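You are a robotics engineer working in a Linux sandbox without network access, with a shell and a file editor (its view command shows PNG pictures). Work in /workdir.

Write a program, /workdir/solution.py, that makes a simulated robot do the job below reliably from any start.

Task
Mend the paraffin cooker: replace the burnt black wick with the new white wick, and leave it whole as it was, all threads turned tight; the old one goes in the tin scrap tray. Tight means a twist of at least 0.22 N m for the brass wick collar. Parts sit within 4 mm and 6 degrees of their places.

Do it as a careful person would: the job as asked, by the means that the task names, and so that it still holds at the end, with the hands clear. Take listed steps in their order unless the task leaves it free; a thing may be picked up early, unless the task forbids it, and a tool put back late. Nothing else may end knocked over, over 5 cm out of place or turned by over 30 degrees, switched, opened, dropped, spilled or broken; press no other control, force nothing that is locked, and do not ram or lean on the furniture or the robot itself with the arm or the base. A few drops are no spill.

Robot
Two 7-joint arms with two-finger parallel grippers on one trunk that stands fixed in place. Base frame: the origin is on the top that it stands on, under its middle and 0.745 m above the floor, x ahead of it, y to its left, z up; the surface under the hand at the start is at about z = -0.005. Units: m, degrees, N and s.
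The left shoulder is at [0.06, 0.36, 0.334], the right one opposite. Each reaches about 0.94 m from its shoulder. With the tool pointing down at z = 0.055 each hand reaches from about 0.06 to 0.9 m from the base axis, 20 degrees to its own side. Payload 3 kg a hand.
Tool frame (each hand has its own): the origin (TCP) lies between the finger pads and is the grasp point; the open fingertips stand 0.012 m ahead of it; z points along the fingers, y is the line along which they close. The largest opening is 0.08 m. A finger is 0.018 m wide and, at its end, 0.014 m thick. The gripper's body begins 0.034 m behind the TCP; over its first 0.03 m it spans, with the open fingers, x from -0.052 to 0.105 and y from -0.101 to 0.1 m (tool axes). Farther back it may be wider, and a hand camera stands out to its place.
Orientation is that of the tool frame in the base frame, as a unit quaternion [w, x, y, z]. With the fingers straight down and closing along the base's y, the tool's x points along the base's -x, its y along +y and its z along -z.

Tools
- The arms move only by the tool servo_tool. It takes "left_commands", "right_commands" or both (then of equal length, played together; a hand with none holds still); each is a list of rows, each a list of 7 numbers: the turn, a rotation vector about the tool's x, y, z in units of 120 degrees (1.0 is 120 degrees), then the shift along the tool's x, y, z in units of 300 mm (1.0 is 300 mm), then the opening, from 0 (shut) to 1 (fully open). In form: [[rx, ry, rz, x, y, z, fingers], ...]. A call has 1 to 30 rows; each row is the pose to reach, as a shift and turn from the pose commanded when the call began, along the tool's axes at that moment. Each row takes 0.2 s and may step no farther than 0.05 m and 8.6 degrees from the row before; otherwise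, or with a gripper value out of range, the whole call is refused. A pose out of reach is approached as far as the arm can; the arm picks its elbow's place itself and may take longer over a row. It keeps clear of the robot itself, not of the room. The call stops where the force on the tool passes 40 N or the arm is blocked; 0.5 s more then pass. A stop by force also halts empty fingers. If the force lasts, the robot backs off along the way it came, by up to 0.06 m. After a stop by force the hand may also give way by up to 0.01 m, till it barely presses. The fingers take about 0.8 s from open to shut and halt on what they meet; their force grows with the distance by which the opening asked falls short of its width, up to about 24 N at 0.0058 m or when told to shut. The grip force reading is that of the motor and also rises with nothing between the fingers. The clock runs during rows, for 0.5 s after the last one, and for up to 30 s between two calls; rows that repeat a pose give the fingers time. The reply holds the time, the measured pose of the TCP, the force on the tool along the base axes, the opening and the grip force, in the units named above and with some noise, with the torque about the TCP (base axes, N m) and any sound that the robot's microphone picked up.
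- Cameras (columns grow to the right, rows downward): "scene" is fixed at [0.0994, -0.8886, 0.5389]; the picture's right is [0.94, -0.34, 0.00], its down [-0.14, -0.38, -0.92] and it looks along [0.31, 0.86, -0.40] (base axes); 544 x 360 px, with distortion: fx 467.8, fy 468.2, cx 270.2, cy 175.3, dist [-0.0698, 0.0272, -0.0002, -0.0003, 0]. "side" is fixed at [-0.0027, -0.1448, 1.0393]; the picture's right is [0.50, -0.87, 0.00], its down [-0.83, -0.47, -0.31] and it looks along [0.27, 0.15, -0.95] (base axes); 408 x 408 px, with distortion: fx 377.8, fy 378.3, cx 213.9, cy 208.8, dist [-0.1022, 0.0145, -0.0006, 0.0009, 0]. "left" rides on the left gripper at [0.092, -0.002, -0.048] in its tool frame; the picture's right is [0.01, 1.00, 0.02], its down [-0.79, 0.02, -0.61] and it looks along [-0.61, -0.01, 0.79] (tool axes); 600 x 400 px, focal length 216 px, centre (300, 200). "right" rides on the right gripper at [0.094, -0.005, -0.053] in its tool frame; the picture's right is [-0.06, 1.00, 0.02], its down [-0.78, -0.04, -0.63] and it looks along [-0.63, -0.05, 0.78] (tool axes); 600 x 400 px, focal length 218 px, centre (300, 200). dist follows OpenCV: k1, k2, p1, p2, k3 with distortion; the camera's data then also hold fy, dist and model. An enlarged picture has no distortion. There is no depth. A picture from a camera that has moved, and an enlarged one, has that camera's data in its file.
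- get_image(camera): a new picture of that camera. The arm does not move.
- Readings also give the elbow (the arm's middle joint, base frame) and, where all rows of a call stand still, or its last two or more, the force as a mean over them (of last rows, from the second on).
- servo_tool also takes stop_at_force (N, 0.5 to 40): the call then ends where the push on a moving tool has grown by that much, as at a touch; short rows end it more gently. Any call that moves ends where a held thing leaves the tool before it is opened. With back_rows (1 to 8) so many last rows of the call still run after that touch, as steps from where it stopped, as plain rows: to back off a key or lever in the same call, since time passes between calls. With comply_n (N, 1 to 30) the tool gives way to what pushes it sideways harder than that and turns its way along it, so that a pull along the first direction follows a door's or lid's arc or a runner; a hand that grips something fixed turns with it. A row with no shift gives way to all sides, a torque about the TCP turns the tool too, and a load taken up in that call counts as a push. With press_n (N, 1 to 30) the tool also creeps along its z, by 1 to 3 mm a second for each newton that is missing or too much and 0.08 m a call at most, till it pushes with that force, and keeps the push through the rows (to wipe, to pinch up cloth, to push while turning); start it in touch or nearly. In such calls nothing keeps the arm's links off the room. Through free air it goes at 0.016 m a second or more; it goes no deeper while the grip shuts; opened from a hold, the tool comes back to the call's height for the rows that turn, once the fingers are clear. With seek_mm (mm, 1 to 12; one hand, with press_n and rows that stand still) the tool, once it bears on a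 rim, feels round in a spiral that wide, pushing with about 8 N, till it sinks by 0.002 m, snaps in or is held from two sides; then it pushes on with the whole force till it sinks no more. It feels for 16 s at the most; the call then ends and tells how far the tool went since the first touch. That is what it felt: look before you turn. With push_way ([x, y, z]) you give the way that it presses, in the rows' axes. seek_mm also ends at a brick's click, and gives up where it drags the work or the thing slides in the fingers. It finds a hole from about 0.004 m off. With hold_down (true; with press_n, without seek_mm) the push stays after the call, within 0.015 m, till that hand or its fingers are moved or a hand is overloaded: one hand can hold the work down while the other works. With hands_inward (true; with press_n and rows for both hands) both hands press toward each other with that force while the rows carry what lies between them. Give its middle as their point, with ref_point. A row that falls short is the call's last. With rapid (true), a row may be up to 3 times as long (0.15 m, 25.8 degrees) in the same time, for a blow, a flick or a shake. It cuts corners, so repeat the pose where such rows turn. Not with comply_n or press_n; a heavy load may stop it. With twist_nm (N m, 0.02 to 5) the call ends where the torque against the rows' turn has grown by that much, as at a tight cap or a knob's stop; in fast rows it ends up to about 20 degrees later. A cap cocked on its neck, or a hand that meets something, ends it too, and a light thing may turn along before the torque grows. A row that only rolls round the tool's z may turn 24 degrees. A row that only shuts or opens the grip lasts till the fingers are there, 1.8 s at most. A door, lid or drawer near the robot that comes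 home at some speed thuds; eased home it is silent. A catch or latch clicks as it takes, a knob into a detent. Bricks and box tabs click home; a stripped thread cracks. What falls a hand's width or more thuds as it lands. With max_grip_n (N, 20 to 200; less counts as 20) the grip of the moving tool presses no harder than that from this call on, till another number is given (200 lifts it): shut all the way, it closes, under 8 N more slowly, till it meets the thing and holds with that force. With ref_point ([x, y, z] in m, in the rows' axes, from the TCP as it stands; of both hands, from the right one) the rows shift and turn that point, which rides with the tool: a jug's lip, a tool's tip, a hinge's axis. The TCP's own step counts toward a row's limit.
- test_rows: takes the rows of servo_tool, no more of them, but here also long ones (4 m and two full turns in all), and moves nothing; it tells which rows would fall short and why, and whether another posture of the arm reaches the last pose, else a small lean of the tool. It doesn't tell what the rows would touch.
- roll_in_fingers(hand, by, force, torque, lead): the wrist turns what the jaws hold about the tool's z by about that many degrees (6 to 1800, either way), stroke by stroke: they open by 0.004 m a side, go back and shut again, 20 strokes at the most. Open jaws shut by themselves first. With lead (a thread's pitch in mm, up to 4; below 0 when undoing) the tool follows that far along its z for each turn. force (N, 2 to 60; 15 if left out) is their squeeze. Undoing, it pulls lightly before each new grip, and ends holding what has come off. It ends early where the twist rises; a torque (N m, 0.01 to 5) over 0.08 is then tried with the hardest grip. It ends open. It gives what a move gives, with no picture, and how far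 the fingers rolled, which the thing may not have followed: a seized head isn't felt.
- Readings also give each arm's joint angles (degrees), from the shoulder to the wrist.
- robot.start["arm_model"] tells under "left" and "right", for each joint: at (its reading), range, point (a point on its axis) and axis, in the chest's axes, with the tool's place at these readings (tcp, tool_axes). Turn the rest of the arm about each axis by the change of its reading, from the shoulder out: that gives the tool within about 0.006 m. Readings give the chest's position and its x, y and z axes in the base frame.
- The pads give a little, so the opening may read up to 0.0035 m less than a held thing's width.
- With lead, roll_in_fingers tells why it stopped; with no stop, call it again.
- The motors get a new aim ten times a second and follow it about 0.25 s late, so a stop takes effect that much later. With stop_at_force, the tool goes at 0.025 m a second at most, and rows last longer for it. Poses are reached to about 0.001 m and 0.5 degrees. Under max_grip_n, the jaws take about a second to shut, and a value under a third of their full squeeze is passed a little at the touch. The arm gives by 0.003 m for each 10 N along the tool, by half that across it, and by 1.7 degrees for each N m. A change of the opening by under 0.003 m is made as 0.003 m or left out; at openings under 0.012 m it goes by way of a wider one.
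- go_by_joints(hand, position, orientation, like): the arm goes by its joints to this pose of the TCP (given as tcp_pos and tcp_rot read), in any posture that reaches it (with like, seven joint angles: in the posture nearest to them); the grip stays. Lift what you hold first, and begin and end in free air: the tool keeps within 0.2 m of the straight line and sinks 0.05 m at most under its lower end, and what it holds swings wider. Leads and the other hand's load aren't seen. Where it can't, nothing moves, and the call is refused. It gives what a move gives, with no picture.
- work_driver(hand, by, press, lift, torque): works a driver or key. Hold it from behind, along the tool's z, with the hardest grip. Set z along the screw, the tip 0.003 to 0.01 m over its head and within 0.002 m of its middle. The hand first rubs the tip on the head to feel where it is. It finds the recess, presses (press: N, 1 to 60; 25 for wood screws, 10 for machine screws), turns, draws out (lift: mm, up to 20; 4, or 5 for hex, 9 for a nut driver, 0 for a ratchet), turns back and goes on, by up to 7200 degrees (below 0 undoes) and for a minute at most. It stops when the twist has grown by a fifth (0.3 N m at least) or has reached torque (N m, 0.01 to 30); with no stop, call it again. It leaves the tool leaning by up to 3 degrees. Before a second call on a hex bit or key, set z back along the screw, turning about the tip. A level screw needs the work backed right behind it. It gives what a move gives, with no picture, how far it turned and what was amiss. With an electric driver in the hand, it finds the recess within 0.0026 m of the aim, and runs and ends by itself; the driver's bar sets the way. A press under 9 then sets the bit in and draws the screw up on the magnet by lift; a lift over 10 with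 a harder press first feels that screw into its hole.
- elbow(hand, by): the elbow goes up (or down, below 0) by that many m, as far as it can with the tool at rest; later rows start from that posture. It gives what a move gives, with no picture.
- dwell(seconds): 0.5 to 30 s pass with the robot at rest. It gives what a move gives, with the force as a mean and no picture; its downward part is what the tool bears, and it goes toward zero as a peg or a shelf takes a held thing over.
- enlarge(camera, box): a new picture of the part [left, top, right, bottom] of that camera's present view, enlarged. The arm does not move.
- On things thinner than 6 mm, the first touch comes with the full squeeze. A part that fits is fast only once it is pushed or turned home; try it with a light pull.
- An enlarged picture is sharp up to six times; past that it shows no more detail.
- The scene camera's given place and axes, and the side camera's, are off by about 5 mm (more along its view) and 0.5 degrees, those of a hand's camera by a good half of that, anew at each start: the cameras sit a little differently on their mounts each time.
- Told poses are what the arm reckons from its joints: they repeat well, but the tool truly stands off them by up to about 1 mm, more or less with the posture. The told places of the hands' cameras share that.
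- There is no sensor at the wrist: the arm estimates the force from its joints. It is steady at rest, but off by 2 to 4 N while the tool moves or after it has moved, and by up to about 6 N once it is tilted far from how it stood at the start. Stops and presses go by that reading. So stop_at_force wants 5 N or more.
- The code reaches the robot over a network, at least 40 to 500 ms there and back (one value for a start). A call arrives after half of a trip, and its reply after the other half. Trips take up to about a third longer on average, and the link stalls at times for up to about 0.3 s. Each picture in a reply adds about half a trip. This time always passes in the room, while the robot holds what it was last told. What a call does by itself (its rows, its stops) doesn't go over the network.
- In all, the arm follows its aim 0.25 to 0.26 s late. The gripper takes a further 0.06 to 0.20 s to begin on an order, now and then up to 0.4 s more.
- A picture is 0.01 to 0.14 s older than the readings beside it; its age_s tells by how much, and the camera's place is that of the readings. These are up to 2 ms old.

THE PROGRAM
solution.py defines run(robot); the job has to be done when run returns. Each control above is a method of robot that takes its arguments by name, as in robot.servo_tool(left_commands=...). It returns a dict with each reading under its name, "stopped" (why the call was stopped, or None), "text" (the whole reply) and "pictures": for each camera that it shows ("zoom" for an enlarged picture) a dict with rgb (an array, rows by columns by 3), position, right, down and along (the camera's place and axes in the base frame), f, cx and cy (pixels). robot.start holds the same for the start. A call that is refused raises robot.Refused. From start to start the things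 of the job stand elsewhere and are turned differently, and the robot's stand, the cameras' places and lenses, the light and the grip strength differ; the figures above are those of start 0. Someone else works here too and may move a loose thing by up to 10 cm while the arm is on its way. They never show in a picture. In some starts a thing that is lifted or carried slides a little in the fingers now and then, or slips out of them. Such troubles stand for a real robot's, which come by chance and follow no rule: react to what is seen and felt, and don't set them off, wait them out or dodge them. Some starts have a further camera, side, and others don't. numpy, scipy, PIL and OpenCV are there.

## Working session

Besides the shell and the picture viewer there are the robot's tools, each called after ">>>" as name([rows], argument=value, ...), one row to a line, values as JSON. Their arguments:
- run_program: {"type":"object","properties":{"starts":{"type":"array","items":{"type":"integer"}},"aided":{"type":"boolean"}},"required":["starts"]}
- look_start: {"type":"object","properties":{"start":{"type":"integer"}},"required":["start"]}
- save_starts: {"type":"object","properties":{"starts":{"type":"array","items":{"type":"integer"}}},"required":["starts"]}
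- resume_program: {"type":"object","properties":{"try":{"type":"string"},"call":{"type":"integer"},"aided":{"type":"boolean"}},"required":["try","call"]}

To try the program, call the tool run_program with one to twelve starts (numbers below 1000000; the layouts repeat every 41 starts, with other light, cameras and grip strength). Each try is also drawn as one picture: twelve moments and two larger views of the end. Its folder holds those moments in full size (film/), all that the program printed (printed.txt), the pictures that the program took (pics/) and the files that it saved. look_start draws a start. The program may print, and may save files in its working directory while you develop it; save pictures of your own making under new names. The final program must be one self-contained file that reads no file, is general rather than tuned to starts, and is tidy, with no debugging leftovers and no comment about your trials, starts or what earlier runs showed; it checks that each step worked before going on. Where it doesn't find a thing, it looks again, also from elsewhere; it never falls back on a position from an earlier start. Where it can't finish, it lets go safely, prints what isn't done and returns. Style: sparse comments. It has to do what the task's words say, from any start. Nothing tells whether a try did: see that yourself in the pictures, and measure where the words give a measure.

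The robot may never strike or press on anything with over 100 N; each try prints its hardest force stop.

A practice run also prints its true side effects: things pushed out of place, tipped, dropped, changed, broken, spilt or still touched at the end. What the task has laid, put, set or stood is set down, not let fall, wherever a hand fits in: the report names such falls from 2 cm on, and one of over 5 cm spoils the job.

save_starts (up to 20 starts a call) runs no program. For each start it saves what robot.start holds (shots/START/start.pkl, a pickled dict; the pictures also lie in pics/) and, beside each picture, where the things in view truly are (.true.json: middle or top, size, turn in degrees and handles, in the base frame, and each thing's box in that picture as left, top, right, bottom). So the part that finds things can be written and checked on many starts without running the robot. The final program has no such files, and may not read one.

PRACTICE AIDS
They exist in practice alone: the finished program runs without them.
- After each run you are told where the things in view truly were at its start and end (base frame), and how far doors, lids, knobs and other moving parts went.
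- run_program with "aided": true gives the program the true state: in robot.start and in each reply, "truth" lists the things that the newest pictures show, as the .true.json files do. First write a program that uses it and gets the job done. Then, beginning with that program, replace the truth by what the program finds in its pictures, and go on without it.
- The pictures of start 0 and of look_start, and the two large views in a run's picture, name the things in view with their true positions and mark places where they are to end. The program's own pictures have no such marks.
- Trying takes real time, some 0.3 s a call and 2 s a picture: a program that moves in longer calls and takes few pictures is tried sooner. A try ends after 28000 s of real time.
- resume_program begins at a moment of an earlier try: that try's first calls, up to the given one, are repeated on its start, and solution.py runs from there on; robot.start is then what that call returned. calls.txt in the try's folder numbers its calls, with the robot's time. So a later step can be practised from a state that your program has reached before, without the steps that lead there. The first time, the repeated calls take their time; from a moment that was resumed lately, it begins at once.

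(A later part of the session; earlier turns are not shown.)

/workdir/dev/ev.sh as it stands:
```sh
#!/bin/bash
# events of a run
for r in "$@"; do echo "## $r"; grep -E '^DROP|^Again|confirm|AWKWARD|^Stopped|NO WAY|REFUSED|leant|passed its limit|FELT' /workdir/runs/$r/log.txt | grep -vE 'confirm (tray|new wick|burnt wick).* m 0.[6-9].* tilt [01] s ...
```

```bash
cd /workdir && for r in 28 31 33 34 35 37 38 39; do ./dev/ev.sh 031_start$r | uniq | head -30; done; for r in 28 39; do grep -A24 -m1 '== pot stand' runs/031_start$r/log.txt | sed 's/ el .* sl [0-9.]*//; s/ tz [-0-9.]*//; s/tankyaw.*//' | cut -c1-135 | grep -A16 'see v'; done; cat /tmp/a.txt
```

```text
## 031_start28
Again pot stand Lost [] take/creep 159
## 031_start31
## 031_start33
Again outer sleeve Lost [] take/creep 334
 confirm outer sleeve v35 m 0.61 [ 303 -151 100.] tilt 3 err [1 0.9] z -5.0 tilt 0
Again flame spreader Again [] take/approach/creep/balk 1294
## 031_start34
## 031_start35
## 031_start37
Again flame spreader Lost [] lower/go 253
 confirm flame spreader v27 m 0.76 [ 209 -628 4.] tilt 147 err [ 0.7 -1.1] z 12.8 tilt 146
== flame spreader None right 160 [ 0.225 -0.665] AWKWARD 147 -> 147 82
 confirm flame spreader v36 m 0.71 [ 220 -660 5.] tilt 147 err [ 0.7 -0.6] z 14.7 tilt 146
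== flame spreader None right 165 [ 0.146 -0.663] AWKWARD 147 -> 147 98
 confirm flame spreader v45 m 0.73 [ 140 -661 5.] tilt 147 err [ 0.1 -0.7] z 14.3 tilt 146
== flame spreader None right 165 [ 0.186 -0.623] AWKWARD 147 -> 147 113
 confirm flame spreader v54 m 0.71 [ 180 -619 4.] tilt 147 err [ 0 -0.4] z 14.0 tilt 146
== flame spreader None right 165 [ 0.267 -0.62 ] AWKWARD 147 -> 147 127
 confirm flame spreader v63 m 0.69 [ 261 -620 4.] tilt 147 err [ 0.6 -0.8] z 13.9 tilt 146
== flame spreader None right 170 [ 0.297 -0.666] AWKWARD 147 -> 147 144
 confirm flame spreader v72 m 0.75 [ 299 -659 4.] tilt 147 err [ 1.2 -0.4] z 13.2 tilt 146
== flame spreader None right 165 [ 0.257 -0.706] AWKWARD 147 -> 147 162
 confirm flame spreader v81 m 0.82 [ 258 -698 4.] tilt 147 err [ 0 -0.1] z 16.0 tilt 146
== flame spreader None right 165 [ 0.177 -0.706] AWKWARD 147 -> 147 182
 confirm flame spreader v90 m 0.72 [ 182 -701 5.] tilt 147 err [ 0.6 -1.5] z 11.7 tilt 146
== flame spreader None right 170 [ 0.22 -0.587] AWKWARD 147 -> 147 200
 confirm flame spreader v99 m 0.72 [ 220 -580 4.] tilt 147 err [ 0.6 -0.5] z 13.6 tilt 146
== flame spreader None right 170 [ 0.098 -0.626] AWKWARD 147 -> 147 216
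 confirm flame spreader v108 m 0.76 [ 99 -621 4.] tilt 147 err [ 0.5 -0.7] z 13.7 tilt 146
== flame spreader None right 175 [ 0.142 -0.586] AWKWARD 147 -> 147 231
 confirm flame spreader v117 m 0.82 [ 137 -581 3.] tilt 147 err [ 0.5 -0.8] z 17.0 tilt 146
== flame spreader None right 175 [ 0.338 -0.706] AWKWARD 147 -> 147 246
 confirm flame spreader v126 m 0.8 [ 341 -701 5.] tilt 147 err [ 0.6 -0.3] z 17.4 tilt 146
== flame spreader None right 175 [ 0.294 -0.743] AWKWARD 147 -> 147 261
 confirm flame spreader v135 m 0.74 [ 300 -740 4.] tilt 147 err [ 0.4 -0.4] z 17.1 tilt 146
== flame spreader None right 160 [ 0.306 -0.583] AWKWARD 147 -> 147 284
 confirm flame spreader v144 m 0.73 [ 301 -579 4.] tilt 147 err [ 0.8 -0.5] z 16.0 tilt 146
== flame spreader None right 160 [0.614 0.178] AWKWARD 147 -> 147 303
## 031_start38
## 031_start39
Again pot stand Lost [] take/creep 162
 ! stopped in row 3 (right hand): the force on the tool passed its limit at 43 N (the readings are from after the stop)
 ! stopped in row 10 (left hand): the force on the tool passed its limit at 44 N (the readings are from after the stop)
 confirm pot stand v23 m 0.51 [ 225 -207 111.] tilt 4 err [ 0.7 -2.2] z -4.0 yaw 0.1 tilt 0
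Again pot stand Lost [] take/creep 303
 ! stopped in row 11 (right hand): the force on the tool passed its limit at 53 N (the readings are from after the stop)
  see v19 tank m 0.76 moved [ 0.2 -0.2] 0.06 err [0.3 0.4] z -0.1 yaw 0.3 tilt 0 
     151.5 r n 1 [ 249.5 -218.   214.7] yaw 49.2 lean -0.0 27.9 F [-1.   1.4 -0.5] w 18.7 0 
     153.1 r n 5 [ 249.6 -217.7  204.9] yaw 49.2 lean 0.1 27.9 F [0.  0.6 0.7] w 18.7 0 stop_at_force=9
     155.5 r n 9 [ 248.8 -218.   175.6] yaw 48.8 lean -0.4 28.3 F [ 0.4  0.6 -0.9] w 18.7 0 stop_at_force=9
     156.8 r n 1 [ 248.9 -218.   175.6] yaw 48.8 lean -0.2 28.2 F [ 0.8  0.7 -0.8] w 3.7 20 
      ! stopped in row 9 (right hand): the held thing left the tool
     158.9 r n18 [ 248.3 -217.5  210.8] yaw 48.8 lean -0.3 28.2 F [ 0.8 -0.5 -1.6] w 0.0 16 stop_at_force=25
Again pot stand Lost [] carry/take/creep/move/play/send 159
     159.9 r n 1 [ 248.2 -217.6  210.6] yaw 48.8 lean -0.3 28.2 F [ 0.7 -0.5 -1.6] w 19.0 0 
     161.7 r n 6 [ 248.1 -217.7  260.3] yaw 48.7 lean -0.3 28.2 F [ 0.5 -0.4 -0.7] w 19.0 0 
     163.1 r n 1 [ 248.3 -217.6  260.1] yaw 48.8 lean -0.2 28.2 F [ 0.6 -0.5 -0.6] w 80.0 0 
     164.9 r n 6 [ 293.5 -141.6  178.6] yaw 60.5 lean -0.9 36.2 F [-2.5 -4.9 10.3] w 80.0 0 
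     165.7 r n 1 [ 293.4 -141.2  178.7] yaw 60.3 lean -0.8 35.9 F [-4.2 -5.6 18.4] w 80.0 0 
     169.5 r n15 [ 320.8 -221.7  173.2] yaw -29.8 lean -0.3 34.6 F [-2.7  2.7  1.4] w 80.0 0 
     171.4 r n 1 [ 321.  -221.3  176.2] yaw -29.7 lean 0.5 35.8 F [-2.4  0.3 -0.2] w 79.8 0 
     174.8 r n13 [ 283.9 -177.2  179.1] yaw 44.8 lean -0.1 36.0 F [5.3 2.4 5.3] w 78.8 0 
     178.0 r n13 [ 231.8 -148.1  173.4] yaw 120.1 lean 0.0 36.4 F [3.2 0.2 0.7] w 79.6 0 
  see v19 tank m 0.68 moved [-0.2 -0.3] -0.14 err [-0.8  0.5] z -0.3 yaw -0.2 tilt 0 
     155.0 r n 1 [ 223.5 -198.3  215.3] yaw 31.8 lean -0.2 28.1 F [ 0.4  0.5 -0.3] w 19.4 0 
     156.6 r n 5 [ 223.5 -198.3  205.3] yaw 31.8 lean -0.2 28.1 F [1.  1.6 0.5] w 19.4 0 stop_at_force=9
     159.1 r n 9 [ 224.1 -198.3  175.8] yaw 31.7 lean 0.3 28.2 F [1.5 1.4 1.1] w 19.4 0 stop_at_force=9
     160.2 r n 1 [ 224.1 -198.4  175.8] yaw 31.8 lean 0.1 28.2 F [1.4 1.3 1.2] w 3.8 26 
      ! stopped in row 8 (right hand): the held thing left the tool
     162.4 r n18 [ 223.6 -199.4  204.6] yaw 31.7 lean 0.2 28.1 F [ 0.7  1.3 -0.7] w 0.0 19 stop_at_force=25
Again pot stand Lost [] carry/take/creep/move/play/send 162
     163.6 r n 1 [ 223.6 -199.4  204.6] yaw 31.7 lean 0.3 28.2 F [ 0.4  1.1 -0.7] w 19.0 0 
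     165.4 r n 6 [ 223.5 -199.3  254.6] yaw 31.7 lean 0.2 28.1 F [ 1.6  1.3 -1.3] w 19.0 0 
     166.8 r n 1 [ 223.5 -199.3  254.4] yaw 31.7 lean 0.3 28.2 F [ 1.7  1.3 -1.2] w 80.2 0 
     168.7 r n 6 [ 309.5 -180.6  176.9] yaw 13.5 lean 3.0 36.1 F [-5.5 -7.9 29.3] w 80.2 0 
     170.3 r n 5 [ 240.2 -194.4  228. ] yaw 29.3 lean -2.6 28.8 F [1.1 1.8 0.5] w 80.2 0 
     173.6 r n13 [ 247.2 -121.2  177.9] yaw 103.7 lean 2.0 34.8 F [12.4  0.5 23.6] w 80.2 0 
     175.2 r n 5 [ 241.6 -148.1  176.5] yaw 86.1 lean -2.3 35.9 F [ 2.4  0.5 -2.5] w 80.2 0 
     179.1 r n16 [ 337.  -171.9  222.4] yaw 180.2 lean 0.1 0.1 F [0.9 1.7 0.9] w 80.2 0 
      ! right hand out of reach, approached as far as the arm can: row 1
7 new wick 95: R_95R>0 101s | 180: R_105R_95R>0 365s
7 collar 90: out:r_0!FAIL 44s | 180: R_100R_20r_0l>0 116s
7 inner sleeve 90: R>0 2s | 180: R_90R>0 76s
7 outer sleeve 102: R_102R_102R>0 103s | 180: R_102R_102R>0 130s
7 casing 90: R_70R_70R_70R_0FAIL 65s | 180: R_70R_70R_70R_0FAIL 67s
7 flame spreader 147: R_147R_70r>0 132s | 180: R_147R_147R_147R_147FAIL 260s
7 pot stand 89: !FAIL 49s | 180: L_89!FAIL 108s
2 new wick 95: R_95L>0 45s | 180: L_95L_95L>0 96s
2 collar 90: L_20l>0 12s | 180: L_90L_0l>0 25s
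2 inner sleeve 90: R>0 1s | 180: R_90R>0 43s
2 outer sleeve 102: R_102R>0 24s | 180: R_102R>0 31s
2 casing 90: L_0l>0 7s | 180: L_70L_0r>0 24s
2 flame spreader 147: R_147R_147R_147R_147FAIL 99s | 180: R_147R_60r>0 66s
2 pot stand 89: !FAIL 85s | 180: R_89r>0 76s
```

```bash
cd /workdir && wc -l src/*.py && cat src/e_find.py
```

```text
  140 src/a_geom.py
  357 src/b_models.py
  219 src/c_vision.py
  203 src/d_arm.py
  167 src/e_find.py
  299 src/f_plan.py
  548 src/g_job.py
 1933 total
# ---------------------------------------------------------------- finding things

def find_cooker(views):
    """Where green surrounds orange, roughly."""
    spots = shifts(grid(np.arange(0, 0.8, 0.008), np.arange(-0.8, 0.8, 0.008), [TOP]))
    around = way(np.arange(0, 360, 20))
    score = 0
    for view in views:
        green = view.tone[..., 1] - view.tone[..., 0]
        deck, casing, table = (sample(green, view.project(place(spots, r * around + z * UP))).mean(1)
                               for r, z in ((0.078, 0.052), (0.03, 0.11), (0.14, 0)))
        score = score + np.maximum(np.minimum(deck - casing, deck - table), 0)
    return spots[score.argmax()]


def in_line(view, body, aside, deep):
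    """The body shifted to where this one picture has it, whatever the camera's error."""
    ray = unit(body.middle - view.eye)
    across = unit(np.cross(ray, view.pose[:3, 1]))
    body = slide([view], body, (aside, aside, deep / 3), axes=np.array([across, np.cross(ray, across), 3 * ray]))
    return fit([view], body, [0.004] * 3 + [0.5] * 3)


def pad_offset(views):
    """Where one camera's pictures have the open fingers, in the tool's axes."""
    views = [copy.copy(view) for view in views]
    for view in views:
        view.hand = view.hand.at(np.eye(4))
    pads = slide(views, Body(PADS), (0.009, 0.009, 0.007), axes=(views[0].pose[:3, :3] * [1, 1, 2]).T)
    return fit(views, pads, [0.003] * 3 + [0] * 3, reaches=(0.001, 0.0005, 0.0003)).pose[:3, 3]


def calibrate(views, cooker, aside, deep):
    """The cooker's place and size together with each camera's error, from several sides."""
    fixes = list({id(view.fix): view.fix for view in views}.values())
    for fix in fixes:
        fix[:3] -= pad_offset([view for view in views if view.fix is fix])
    by_pads = np.array(fixes) * [1, 1, 1, 0, 0, 0]
    pairs = [[(*pair[:4], 12) for pair in pair_edges(v, [in_line(v, cooker, aside, deep)], (), 0.001)]
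             for v in views]

    def build(x):
        for fix, value in zip(fixes, by_pads + x[5:].reshape(-1, 6)):
            fix[:] = value
        pose = shift(x[0], x[1], TOP + x[2] - cooker.pose[2, 3]) @ cooker.pose @ rot("z", x[3])
        return [Body(cooker.shape, pose, cooker.scale + x[4])]

    spread = np.array([0.02, 0.02, 0.008, 3, 0.08] + ([0.0005] * 3 + [0.3] * 3) * len(fixes))
    x = solve(views, build, np.zeros(len(spread)), 10 * spread, pairs, 5)
    return build(refine(views, build, spread, x=x, reaches=(0.001, 0.0006)))[0]


def scan(views, body, ways, spots, tolerance, others):
    """The body set down on each spot at whichever of the turns matches best, and how well that does."""
    laid, own = body.laid(ways), body.at(np.eye(4))
    scores, shown = np.zeros((len(ways), len(spots))), np.full(len(spots), 0.5)
    tiles = np.unique(np.round(spots / 0.14), axis=0, return_inverse=True)[1].ravel()
    for view in views:
        seen = view.shows(spots + own.middle, (view.hand, *others)) | view.shows(spots + 2 * own.middle, (view.hand, *others))
        shown += seen
        for tile in np.unique(tiles[seen]):
            some = np.flatnonzero(seen & (tiles == tile))
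            centre = spots[some].mean(0)
            for row, pose in zip(scores, laid):
                there = body.at(shift(*centre) @ pose)
                edges, normals = view.outline(there, framed=False)
                few = np.linspace(0, len(edges) - 1, 64).astype(int)
                uv = view.project(there.world(edges[few, :3]) + (spots[some] - centre)[:, None])
                row[some] += view.agreement(uv, normals[few], view.pixels(tolerance, centre)).mean(1)
    return shifts(spots) @ laid[scores.argmax(0)], scores.max(0) / shown


def tipped(tilts):
    """Turns that tip an upright thing by these angles, to all sides."""
    return np.array([rot("z", yaw) @ rot("x", a) for a in tilts
                     for yaw in np.linspace(0, 360, 1 + int(30 * way(a)[1]), endpoint=False)])


def peaks(spots, scores, count, apart_by):
    best, scores = [], scores.copy()
    while len(best) < count and scores.max(initial=0) > 0:
        best.append(scores.argmax())
        scores[norm(spots - spots[best[-1]]) < apart_by] = 0
    return best


def likelier(views, kept, found, others):
    """The place found by search only if it is clearly the better one, and the more so the farther off."""
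    doubt = 0.03 + min(8 * apart(kept.pose, found.pose), 0.17)
    return found if match(views, found, others) > match(views, kept, others) + doubt else kept


def on_level(views, body, reach, others, give=0.0):
    """The body moved on its level, within reach, to where the pictures have it."""
    found = slide(views, body, (reach, reach, 0), others)
    lying = abs(body.pose[2, 2]) < 0.99
    if body.folds and not lying:
        found = swivel(views, found, 12, others)
    kept, found = (fit(views, b, (0.002, 0.002, give, 0, 0, lying or bool(body.folds)), others) for b in (body, found))
    return likelier(views, kept, found, others)


def anyhow(views, body, others):
    """The body moved and turned freely, also end for end, to where the pictures have it nearby."""
    tries, step = [], 0.06 * body.radius
    leans = np.array([turn([a, b, 0]) for a, b in grid(span(10, 5), span(10, 5))])
    nudges = (shifts(grid(*[span(2 * step, step)] * 3))[:, None] @ leans).reshape(-1, 4, 4)
    centre = body.at(np.eye(4)).middle
    for flip in (0, 180):
        found = slide(views, body.at(body.pose @ about(centre, rot("x", flip))), [6 * step] * 3, others, finest=3 * step)
        for tolerance in (step, 0.6 * step):
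            found = best_move(views, found, found.pose @ about(centre, nudges) @ inv(found.pose), tolerance, others)
            if body.folds:
                found = swivel(views, found, 180 / body.folds, others)
            found = fit(views, found, (0.003, 0.003, 0.003, 4, 4, bool(body.folds)), others, found.pose @ shift(*centre))
        tries.append(found)
    return max(tries, key=lambda found: match(views, found, others) + 0.01 * found.pose[2, 2])


def stretch(views, body, others, spread):
    """Refine the place, turn and size of something that stands on the table."""
    def build(x):
        return [Body(body.shape, shift(*x[:2]) @ body.pose @ rot("z", x[2]), body.scale + x[3], body.folds)]

    return build(refine(views, build, (0.01, 0.01, 4, spread), others, (0.006, 0.004, 0.003, 0.002)))[0]


def find_leaflet(views, near, others):
    tries = []
    for yaw, size in itertools.product(np.arange(-130, -49, 5), (0.94, 1.0, 1.06)):
        body = Body(LEAFLET, shift(*near) @ rot("z", yaw) @ shift(0, 0.25, 0.002), size)
        edges = LEAFLET.edges[::4]
        offsets = grid(span(0.3, 0.012), span(0.17, 0.008), [0]) @ body.pose[:3, :3].T
        score = 0
        for view in views:
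            points = body.world(edges[:, :3]) + offsets[:, None]
            uv, normals = view.normals(points, points + edges[:, 3:] @ body.pose[:3, :3].T / 1000)
            score = score + (view.agreement(uv, normals, 2.8) * sample(view.open, uv / 4)).mean(1)
        tries.append((score.max(), body.at(shift(*offsets[score.argmax()]) @ body.pose)))
    tries = [stretch(views, body, others, 0.05) for _, body in sorted(tries, key=lambda t: -t[0])[:5]]
    return max(tries, key=lambda body: match(views, body, others, 0.002))


def find_table(views, inside, others):
    """The table's right, far and left edges as (outward normal, distance), round the points inside."""
    centre, along = inside.mean(0), span(0.4, 0.02)
    masks = [view.uncovered(others, centre[2]) for view in views]
    best = -1, None
    for yaw in span(24, 0.75):
        total, edges = 0, []
        for normal in way(yaw + span(90, 90)):
            side = np.cross(UP, normal)
            out = ((inside - centre) @ normal).max() + np.arange(0.005, 0.6, 0.004)
            points = centre + out[:, None, None] * normal + along[:, None] * side
            votes, seen = 0, 25
            for view, mask in zip(views, masks):
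                uv, normals = view.normals(points, points + side / 1000)
                weight = sample(mask, uv / 4)
                votes, seen = votes + (view.agreement(uv, normals, 1.4) * weight).sum(1), seen + weight.sum(1)
            score = votes / seen
            first = np.argmax(score >= min(0.6 * score.max(), 0.3))
            total += score[first:first + 4].max()
            edges.append((normal, centre @ normal + out[first]))
        best = max(best, (total, edges), key=lambda t: t[0])
    return best[1]
```

```bash
cd /workdir && cat src/g_job.py
```

```text
# ---------------------------------------------------------------- the job

class Looker(Bench):
    """Keeps the bench's record true to what the cameras show."""

    def go(self, goal):
        legs, rows = self.detour(goal), 8 if self.inside(self.arm.shoulder, OVERHANG) < 0.36 else 18
        if legs is None: note('NO WAY', np.round(self.arm.polar(goal), 2)); state(self, 999)  #dev
        for pose, bulge in legs or ():
            if self.arm.move(pose, 0.025 if self.load else 0.036, bulge, rows):
                self.balk(goal)
        if legs is None:
            self.balk(goal)
        self.follow()

    def balk(self, pose):
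        self.shunned.append((self.arm, pose))
        raise Again

    def follow(self):
        if self.load:
            self.load.pose = self.arm.pose @ inv(self.grip)

    def rest(self, arm):
        self.arm = arm
        self.go(self.resting_pose(arm))
        arm.idle = arm.bodies(arm.pose)

    def use(self, arm):
        if arm is not self.arm:
            self.rest(self.arm)
            self.arm = arm

    def tour(self, count, point, distance, but, frame=None):
        """Pictures of the point from so many sides."""
        seen, views = [], []
        while len(views) < count and len(seen) < 5:
            pose = self.vantage(point, distance, but, seen)
            if pose is None:
                break
            seen.append(pose)
            try:
                self.go(pose)
            except Lost:
                raise
            except Again:
                continue
            views.append(self.arm.look(frame))
        return views

    def pictures(self, *where, count=3):
        """A tour by the arm at work and, if that shows too little, by the other."""
        views = self.tour(count, *where)
        if len(views) < count and not self.load:
            self.use(next(arm for arm in self.arms if arm is not self.arm))
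            views += self.tour(count - len(views), *where)
        return views

    def size_up(self, cooker):
        for body in (self.tank, self.fittings, *self.parts):
            body.scale = cooker.scale
        self.tank.pose = self.fittings.pose = cooker.pose
        for part in self.built[2:]:
            part.pose = self.seat(part)

    def overview(self):
        """From high up, roughly: the cooker, the leaflet and the table's edges."""
        views = [arm.look() for arm in self.arms]
        for ahead, height, pitch in ((0.33, 0.45, 28), (0.38, 0.42, 38), (0.3, 0.52, 20)):
            for arm in self.arms:
                arm.move(raised(arm.pose, 0.4))
                arm.move(shift(ahead, arm.pose[1, 3], height) @ facing(0, pitch))
                arm.idle = arm.bodies(arm.pose)
            views += [arm.look() for arm in self.arms]
            cooker = calibrate(views[2:], Body(COOKER, find_cooker(views[2:]), 1.03), 0.04, 0.05)
            others = [cooker, Body(MOUNTS)]
            self.leaflet = find_leaflet(views, cooker.pose[:3, 3], others)
            note('overview', match(views[2:], cooker, (), 0.002), match(views, self.leaflet, others, 0.002))  #dev
            if min(match(views[2:], cooker, (), 0.002), match(views, self.leaflet, others, 0.002)) > 0.3:
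                self.size_up(cooker)
                feet = np.vstack([cooker.skin, self.leaflet.skin]) * [1, 1, 0] + self.level * UP
                self.edges = find_table(views, feet, others + [self.leaflet])
                return views
        raise Trouble("the cooker and its leaflet aren't in sight")

    def survey(self):
        views, close = self.overview(), []
        self.rest(self.arms[1])
        for arm in self.arms:
            self.use(arm)
            close += self.tour(3, self.stand.middle, 0.26, self.built)
        cooker = calibrate(views[2:] + close, Body(COOKER, self.tank.pose, self.tank.scale), 0.01, 0.015)
        self.size_up(cooker)
        for body in (self.stand, self.casing, self.fittings):
            others = self.covers(body, self.stand if body is self.stand else None)
            body.pose = fit(close, swivel(close, body, 180 / body.folds, others), (0, 0, 0, 0, 0, 2), others).pose
        for part in (self.stand, self.casing):
            part.yaw = wrap(bearing((inv(self.fittings.pose) @ part.pose)[:, 0]), 360 / part.folds)
        self.size_up(cooker.at(self.fittings.pose))
        cooker = calibrate(views[2:] + close, joined(*self.built), 0, 0)
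        note('cooker', match(close, cooker), self.stand.yaw, self.casing.yaw, [e[1] for e in self.edges])  #dev
        if match(close, cooker) < 0.45:
            raise Trouble("the cooker doesn't look as expected")
        self.size_up(cooker)
        for body in (self.tray, self.wick):
            guess = next(self.search(views + close, body, cooker.middle, 0.56), (0, body.at(cooker.pose)))[1]
            self.put(body, guess)
            if not self.confirm(body, guess):
                self.find(body)
        self.book()
        self.heading = bearing(self.tank.pose[:, 0])

    def settle(self, views, body, guess):
        """The guess at a thing's place, made to fit the pictures, and how well it does."""
        others = self.whole(body)[1]
        if body in self.parts:
            found = anyhow(views, guess, others)
            flat = found.rested(self.level)
            propped = abs(found.nearest(others)) < 0.004 and found.skin[:, 2].min() > self.level - 0.004
            if not propped or apart(flat.pose, found.pose) < 0.012:
                found = on_level(views, flat, 0.004, others, 0.001)
            if found.nearest(others) < -0.004:
                return 0, found
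        else:
            found = on_level(views, guess, 0.016, others)
        if body is self.tank:
            fittings = swivel(views, self.fittings.at(found.pose), 60, others + [self.tank.at(found.pose)])
            found = on_level(views, found.at(fittings.pose), 0, others)
        if body is self.tray:
            found = stretch(views, found, others, 0.05)
        shown, full = (sum(len(view.outline(found, others, framed)[0]) for view in views) for framed in (True, False))
        mark = min(match(views, found, others), match([view.without(others) for view in views], found, others) + 0.18)
        return mark * min(shown / full * max(len(views) / 1.3, 2), 1), found

    def haunts(self, body, near, step):
        """Sets of turns and spots at which a thing may be: on the table, on the cooker or propped up."""
        table = self.spots(step, 0.035 if body is self.tray else 0.008, body)
        yield turns("z", bearing(body.pose[:, 0]) + np.arange(0, 360 / body.folds if body.folds > 1 else 1, 12)), table
        if body in self.parts:
            disc, every = grid(span(0.09, step), span(0.09, step), [0]), tipped(range(0, 181, 12))
            deck = self.tank.world(48 * UP) + disc
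            yield tipped(body.rests), np.vstack([table, deck[norm(disc) < 0.09]])
            yield every, np.vstack([deck[norm(disc) < (0.025 if z else 0.09)] + z * UP for z in np.arange(0, 0.125, step)])
            yield every, grid(span(0.14, step), span(0.14, step), [self.level]) + near * [1, 1, 0]

    def search(self, views, body, near, reach):
        """Where the pictures may have a thing and how well, one place after another."""
        whole, others = self.whole(body)
        if body in self.parts and self.aboard(body) and match(views, body.at(self.seat(body)), others, 0.002) > SURE:
            yield self.settle(views, body, body.at(self.seat(body)))
        wiped, step, guesses = [view.without(others) for view in views[:4]], max(0.004, 0.1 * body.radius), []
        for ways, spots in self.haunts(body, near, step):
            spots = spots[norm((spots - near)[:, :2]) < reach]
            poses, scores = scan(wiped, whole, ways, spots, step / 2, others)
            hits = [whole.at(poses[k]) for k in peaks(spots, scores, 20, min(0.02, reach / 4))]
            hits = [hit for hit in hits if body not in self.parts or hit.nearest(others) > -2 * step]
            guesses = sorted(guesses + [self.settle(views, body, hit) for hit in hits[:3]], key=lambda guess: guess[0])
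            searched(body, views, guesses[::-1])  #dev
            if guesses and guesses[-1][0] > 0.3:
                yield guesses[-1]
                guesses = [guess for guess in guesses if norm(guess[1].middle - guesses[-1][1].middle) > 0.01]
        yield from (guess for guess in guesses[-1:] if guess[0] > 0.2)

    def confirm(self, body, guess):
        """Go close to where a thing seems to be and record how it lies, if it is thereabouts."""
        before = body.at(body.pose)
        self.put(body, guess)
        near = [body, self.tray] + self.built * self.aboard(body)
        views = self.pictures(guess.middle, 0.13 + 1.3 * body.radius, near, self.frame(guess))
        tries = views and itertools.chain([self.settle(views, body, guess)], self.search(views, body, guess.middle, 0.03))
        found = next((found for mark, found in tries if mark > SURER.get(body.shape, SURE)), before)
        confirmed(self, body, views, guess if found is before else found, match(views, found, self.whole(body)[1]) * (found is not before))  #dev
        self.put(body, found)
        if found is not before and body in self.parts:
            self.sort_out(body)
        return found is not before

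    def sort_out(self, part):
        """Tell from its pose whether a part is on its seat or in the tray."""
        off = inv(self.seat(part)) @ part.pose
        part.seated = (norm(off[:2, 3]) < 0.003 and abs(off[2, 3]) < (0.008 if part is self.collar else 0.0025)
                       and tilt(off) < 4 and not (part.folds and abs(wrap(bearing(off[:, 0]), 360 / part.folds)) > 5))
        part.away = part is self.burnt and np.all(abs(self.tray.local(part.middle)) < [45, 35, 34])
        if part.seated:
            part.pose = self.seat(part)
        elif apart(part.rested(self.level).pose, part.pose) < 0.004:
            part.pose = part.rested(self.level).pose

    def find(self, body):
        """Look for a thing round its last place and then farther off."""
        last = np.r_[body.middle[:2], self.level]
        around = np.vstack([last + radius * way(np.arange(30, 390, 60)) for radius in (0.22, 0.45)])
        around = around[(self.inside(around) > 0) & (around[:, 0] > 0)]
        for point, distance in [(last, 0.27), (last, 0.38)] + [(point, 0.3) for point in around]:
            for _, guess in self.search(self.pictures(point, distance, self.covers()), body, point, 0.8 * distance):
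                if self.confirm(body, guess):
                    return
        raise Trouble("something that the job needs is nowhere to be seen")

    def see(self, body, view=None, reach=0.012):
        """Bring a thing's place up to date from a close picture."""
        view = view or self.arm.look(self.frame(body))
        body = self.tank if body in self.built else body
        whole, others = self.whole(body)
        found = on_level([view], whole, reach, others, 0.001 * (body is self.tank))
        mark = match([view], found, others)
        seen(self, view, body, whole, found, mark, others)  #dev
        if mark < (SURE if body in self.parts and not body.away else 0.3):
            raise Again(body)
        self.put(body, found)

    def see_seated(self, part, views, sure=SURE):
        others = self.covers(part)
        found = fit(views, part, (0.0004, 0.0004, 0.0004, 0.5, 0.5, 0.5), others, reaches=(0.001, 0.0005))
        note('  seated', part.name, match(views, found, others), len(views[0].outline(part, others)[0]), apart(found.pose, part.pose) * 1000, off(part.name, part))  #dev
        return match(views, found, others) > sure and norm(found.middle - part.middle) < 0.0025

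    def see_collar(self, stroke=0):
        """The collar's height and, by the filler cap, how far the tank has followed a stroke."""
        view = self.arm.look(self.frame(self.tank))
        self.see(self.tank, view, 0.006)
        if stroke:
            others = self.covers(self.fittings)
            cap = swivel([view], self.fittings.at(self.tank.pose @ rot("z", -stroke / 2)), abs(stroke) / 2 + 8, others)
            cap = fit([view], cap, (0, 0, 0, 0, 0, 2), others)
            note('  cap', match([view], cap, others, 0.001), bearing(cap.pose[:, 0]))  #dev
            if match([view], cap, others, 0.001) < 0.3:
                raise Again(self.tank)
            self.move_cooker(cap.pose)
        others = self.covers(self.collar)
        collar = slide([view], self.collar.at(shift(z=0.006) @ self.seat(self.collar)), (0, 0, 0.008), others)
        self.collar.pose = fit([view], collar, (0.0003, 0.0003, 0.002, 0, 0, 0), others).pose
        note('  cap z', (self.collar.pose - self.seat(self.collar))[2, 3] * 1000, match([view], self.collar, others))  #dev

    def frame(self, *bodies):
        """Points that a picture of these things should take in."""
        bodies = [body for body in bodies if body]
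        bodies += [self.tank] * any(body in self.built for body in bodies)
        return np.vstack([body.skin + 0.012 * way(a) for body in bodies for a in (0, 120, 240)])

    def see_load(self, view):
        """The load can slide and swing between the pads."""
        self.follow()
        tool, others, found = self.arm.pose, self.covers(self.load), self.load
        for step, angle, count in ((0.002, 4, 7), (0.0007, 1.3, 3)):
            moves = [shift(x, 0, z) @ rot("y", a) for x, z, a in grid(*[span(count, 1)] * 3) * [step, step, angle]]
            found = best_move([view], found, tool @ np.array(moves) @ inv(tool), 0.7 * step, others)
        found = fit([view], found, (0.002, 0.0003, 0.002, 0.1, 2, 0.1), others, tool)
        kept = fit([view], self.load, (0.0004, 0.0003, 0.0004, 0.1, 1, 0.1), others, tool)
        found = likelier([view], kept, found, others)
        held(self, view, found, match([view], found, others), found is kept)  #dev
        self.grip = inv(found.pose) @ tool
        self.follow()


class Mender(Looker):
    def __init__(self, arms):
        super().__init__(arms)
        self.part, self.clear, self.fumbles = self.stand, 0.0, 0
        self.screwed, self.tight = 0.0, False

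    def creep(self, goal, force, pace=0.005):
        if self.arm.move(goal, pace, stop_at_force=force):
            self.balk(goal)
        self.follow()

    def approach(self, part, grip):
        """Bring the open fingers round the part."""
        expected, out = part.pose, part.way_out(part.pose @ grip)
        self.go(shift(*part.rise() * out) @ part.pose @ grip)
        self.see(part)
        if apart(expected, part.pose) > 0.008:
            raise Again
        self.arm.jaws(part.opening)
        for distance in (part.rise() - 0.01, 0):
            self.creep(shift(*distance * out) @ part.pose @ grip, 9)

    def clasp(self, part):
        self.arm.jaws(0)
        if not -0.0055 < self.arm.width - part.thick < (0.007 if part.awkward else 0.0025):
            raise Again(part)

    def take(self, part, grip):
        arm, rise = self.arm, part.rise(self.aboard(part))
        self.approach(part, grip)
        if part is self.collar and part.seated:
            self.unscrew()
            grip = inv(part.pose) @ arm.pose
        else:
            self.clasp(part)
        x, _, z = (inv(part.pose @ grip) @ arm.pose)[:3, 3]
        self.load, self.grip, part.seated = part, grip @ shift(x, 0, z), False
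        self.fumbles, self.clear = 0, arm.pose[2, 3] + rise
        self.creep(shift(z=rise) @ arm.aim, 25)

    def lower(self, part, goal, base):
        """Carry the load to its goal, which moves with the base, and bring it down there."""
        arm, seating = self.arm, base is self.tank
        relative = inv(base.pose) @ goal if base else None
        heights = [part.rise(seating)] + seating * [part.metres(part.snug) + 0.008]
        self.go(shift(z=heights[0]) @ goal @ self.grip)
        self.clear = arm.pose[2, 3]
        for height in heights:
            self.creep(shift(z=height) @ goal @ self.grip, 8)
            view = arm.look(self.frame(part, base))
            self.see_load(view)
            if base:
                self.see(base, view)
                goal = base.pose @ relative
            above = shift(z=height - 0.005) @ goal @ self.grip
            if apart(arm.pose, above) > 0.015:
                raise Again
            self.creep(above, 8, 0.004)
        short = 0.003 if seating and part is not self.collar else 0.009 if seating or part.awkward else 0.005
        for feel in (False, True)[:1 + seating]:
            if feel:
                arm.feel_way_in()
            else:
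                arm.move(goal @ self.grip, 0.002, stop_at_force=7)
            self.follow()
            self.see_load(arm.look(self.frame(part, base)))
            note('down', part.name, (part.pose - goal)[:3, 3] * 1000, tilt(part.pose), 'FELT' * feel)  #dev
            if (part.pose - goal)[2, 3] < short and tilt(inv(goal) @ part.pose) < (12 if part.awkward else 5):
                return goal
        self.balk(arm.pose)

    def let_go(self):
        arm, part = self.arm, self.part
        self.load = self.grip = None
        arm.jaws(arm.opening or max(part.opening, arm.width + 0.006))
        arm.move(shift(*(part.rise() + 0.01) * part.way_out(arm.pose)) @ arm.aim, 0.015)
        arm.jaws(WIDE)

    def carry(self, part, base=None):
        """Move the part onto the tank, into the tray or, with no base, out of the way."""
        if self.load and (self.load is not part or self.fumbles > 1):
            part, base = self.load, None
        part, base, arm, grip, goal = self.choose(part, base)
        note('==', part.name, name_of(base), arm.side, round(180 - tilt(grip)), goal[:2, 3], 'AWKWARD' * part.awkward, round(tilt(part.pose)), '->', round(tilt(goal)), round(time.process_time()))  #dev
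        self.use(arm)
        self.part = part
        if not self.load:
            self.take(part, grip)
            if apart(grip, self.grip) > 0.005:
                return
        goal = self.lower(part, goal, base)
        self.load = self.grip = None
        part.seated, part.away = base is self.tank, base is (self.tray if part is self.burnt else None)
        part.pose = self.seat(part) if part.seated else goal
        part.places.append(part.middle)
        if part.seated and part is self.collar:
            return self.start_thread()
        self.let_go()
        if tilt(goal) > 1:
            return self.missing.append(part)
        view = arm.look(self.frame(part))
        self.see(part, view)
        if part.seated:
            shown = [part] + [sleeve for sleeve in self.parts[3:5] if sleeve.seated and not self.spreader.seated]
            self.missing += [each for each in self.parts if each in shown and not self.see_seated(each, [view])]

    def twist(self, degrees, firmness=0.0, phase=0.0):
        """A clockwise stroke on the collar, bearing down with that share of the grip's force.

        Returns how far the hand and the tank turned. The fingers end open.
        """
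        arm, collar, before = self.arm, self.collar, self.tank.pose
        point = collar.world(collar.tips * UP) + 0.012 * UP
        if norm(point[:2] - arm.aim[:2, 3]) < 0.0015:
            point[:2] = arm.aim[:2, 3]
        yaws = self.swing(point)
        degrees = np.clip(degrees + phase, -np.ptp(yaws), np.ptp(yaws))
        yaws = yaws[abs(yaws - degrees - yaws.mean()) < np.ptp(yaws) / 2 + 1]
        caps = np.array([self.tank.at(before @ rot("z", -t * degrees)).world(CAP) for t in (0, 0.5, 1)]) - point
        start = shift(*point) @ facing(yaws[np.argmin(way(yaws) @ caps[0])])
        self.turn_to(start @ rot("z", phase))
        self.clasp(collar)
        push, degrees = firmness * arm.reading("finger_force"), degrees - phase
        arm.roll(degrees, 8 if abs(degrees) > 25 else 2, -LEAD * degrees / 360, push)
        note('stroke', degrees, push, None)  #dev
        arm.jaws(collar.opening)
        self.turn_to(shift(z=0.1 if np.any(caps @ start[:3, 0] < -0.015) else 0.004) @ start)
        self.see_collar(degrees)
        return degrees, wrap(bearing((inv(self.tank.pose) @ before)[:, 0]) - degrees / 2) + degrees / 2

    def turn_to(self, pose):
        """Swing the open fingers round the collar."""
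        arm = self.arm
        if (arm.move(raised(arm.aim, pose[2, 3]), 0.02) or arm.roll(arm.yaw - arm.polar(pose)[3], 20, stop_at_force=15)
                or arm.move(raised(pose, arm.aim[2, 3])) or arm.move(pose, 0.005, stop_at_force=10)):
            raise Again
        arm.raise_elbow()

    def face_tank(self, heading):
        """Lift the tank a little by its tight collar and turn it."""
        for _ in range(4):
            off = wrap(bearing(self.tank.pose[:, 0]) - heading)
            if abs(off) > 6:
                self.twist(off, -0.25)

    def unscrew(self):
        """Turn the collar till it lifts without the tank, and end holding it."""
        arm, collar, yaw, turned_by, tries = self.arm, self.collar, self.arm.yaw, 0, 0
        while turned_by < 2500 and tries < 8:
            if not turned_by:
                self.face_tank(self.heading)
                self.twist(-20, 0.4, -4.5 * (tries % 5))
                tries += 1
            stroke, spun = self.twist(-200 if turned_by else -40)
            turned_by = turned_by - stroke if spun > -10 else 0
            if turned_by > 1150:
                screwed = shift(*collar.world(collar.tips * UP) + 0.012 * UP) @ facing(yaw)
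                self.turn_to(screwed)
                self.clasp(collar)
                arm.move(shift(z=0.006) @ screwed, 0.002, stop_at_force=8)
                self.see_collar()
                if (collar.pose - self.seat(collar))[2, 3] > 0.0075:
                    return
                arm.move(screwed, 0.002, stop_at_force=15)
                arm.jaws(collar.opening)
        raise Trouble("the collar doesn't come off")

    def start_thread(self):
        arm = self.arm
        self.tight, self.screwed = False, np.clip(arm.yaw - self.swing(arm.pose[:3, 3])[0], 0, 190)
        arm.roll(self.screwed, 8, -LEAD * self.screwed / 360, 6)
        arm.jaws(self.collar.opening)

    def tighten(self):
        """Screw the collar down till it drags the tank round, which takes more than the twist asked for."""
        collar, spun = self.collar, 0
        if self.arm.opening == WIDE:
            _, _, arm, grip, _ = self.choose(collar, None)
            self.use(arm)
            self.part = collar
            self.approach(collar, grip)
        while spun < 4 and self.screwed < 1700:
            stroke, followed = self.twist(np.clip(850 - self.screwed, 56, 190), 0.15)
            self.screwed, spun = self.screwed + stroke, max(spun + followed - 1, 0)
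        if (collar.pose - self.seat(collar))[2, 3] > 0.002:
            self.let_go()
            return self.carry(collar)
        self.face_tank(self.heading + 8)
        spun = 0
        for phase in np.arange(14) * 9 % 22.5:
            spun += self.twist(12, 0.35, phase)[1]
            if spun > 10:
                break
        if spun > 3 or any(self.resists() for _ in range(3)):
            self.tight = abs(wrap(bearing(self.tank.pose[:, 0]) - self.heading)) < 22
            self.let_go()

    def resists(self):
        self.clasp(self.collar)
        stopped = self.arm.roll(12, 1.5, twist_nm=0.3)
        self.arm.jaws(self.collar.opening)
        return stopped

    def inspect(self):
        """Look the finished cooker and the tray over."""
        views = self.pictures(self.spreader.middle, 0.24, self.built, self.frame(self.stand), count=2)
        if views:
            self.see(self.tank, views[0])
            self.missing += [part for part in self.parts[:3] if not self.see_seated(part, views, 0.3)]
        for view in self.pictures(self.burnt.middle, 0.2, [self.burnt], self.frame(self.tray), count=1):
            self.see(self.tray, view)
            self.see(self.burnt, view)
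            self.sort_out(self.burnt)
        return self.burnt.away and not self.missing

    def back_off(self, event):
        """Get the hand free after a setback, and note what to look for."""
        self.follow()
        self.fumbles += 1
        self.missing += event.args
        if isinstance(event, Lost):
            self.missing.append(self.part)
            self.load = None
            if not self.part.seated:
                self.part.pose = shift(*self.part.middle[:2], self.level)
        if self.load:
            self.arm.move(raised(self.arm.pose, self.clear), 0.005)
            self.follow()
        elif self.arm.opening < WIDE:
            self.let_go()

    def undone(self):
        """What is left to do, in order, as (words, action)."""
        left = list(itertools.dropwhile(lambda part: part.seated and (self.tight or part is not self.collar),
                                        [self.wick] + self.parts[5::-1]))
        jobs = [(f"take off the {part.name}", functools.partial(self.carry, part))
                for part in left[:0:-1] if not part.away]
        if not self.burnt.away:
            jobs.append(("put the burnt wick in the tray", functools.partial(self.carry, self.burnt, self.tray)))
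        for part in left:
            if part is not left[0] or not part.seated:
                jobs.append((f"fit the {part.name}", functools.partial(self.carry, part, self.tank)))
            if part is self.collar:
                jobs.append(("tighten the collar", self.tighten))
        return jobs

    def work(self):
        """One step of the job; true once it is all done."""
        if self.heading is None:
            self.survey()
        elif self.missing:
            self.find(self.missing[0])
            self.missing = [body for body in self.missing if body is not self.missing[0]]
        elif self.undone():
            self.undone()[0][1]()
        else:
            return self.inspect()

    def leave(self):
        """Put down what is held and take the hands away."""
        if self.load:
            self.carry(self.load)
        elif self.arm.opening < WIDE:
            self.let_go()
        if self.edges:
            self.rest(self.arm)
        return True

    def persist(self, step, most):
        event = None
        for _ in range(most):
            try:
                if event:
                    self.back_off(event)
                event = None
                if step():
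                    return
            except Again as setback:
                again(self, self.part, setback)  #dev
                event = setback
        raise Trouble("too many steps went wrong")


def run(robot):
    readings = dict(robot.start)
    mender = Mender([Arm(robot, side, readings) for side in ("left", "right")])
    for step, most in ((mender.work, 90), (mender.leave, 4)):
        try:
            mender.persist(step, most)
        except Trouble as trouble:
            print(f"Stopped: {trouble}.")
    if mender.undone():
        print("Not done:", "; ".join(words for words, _ in mender.undone()) + ".")
```

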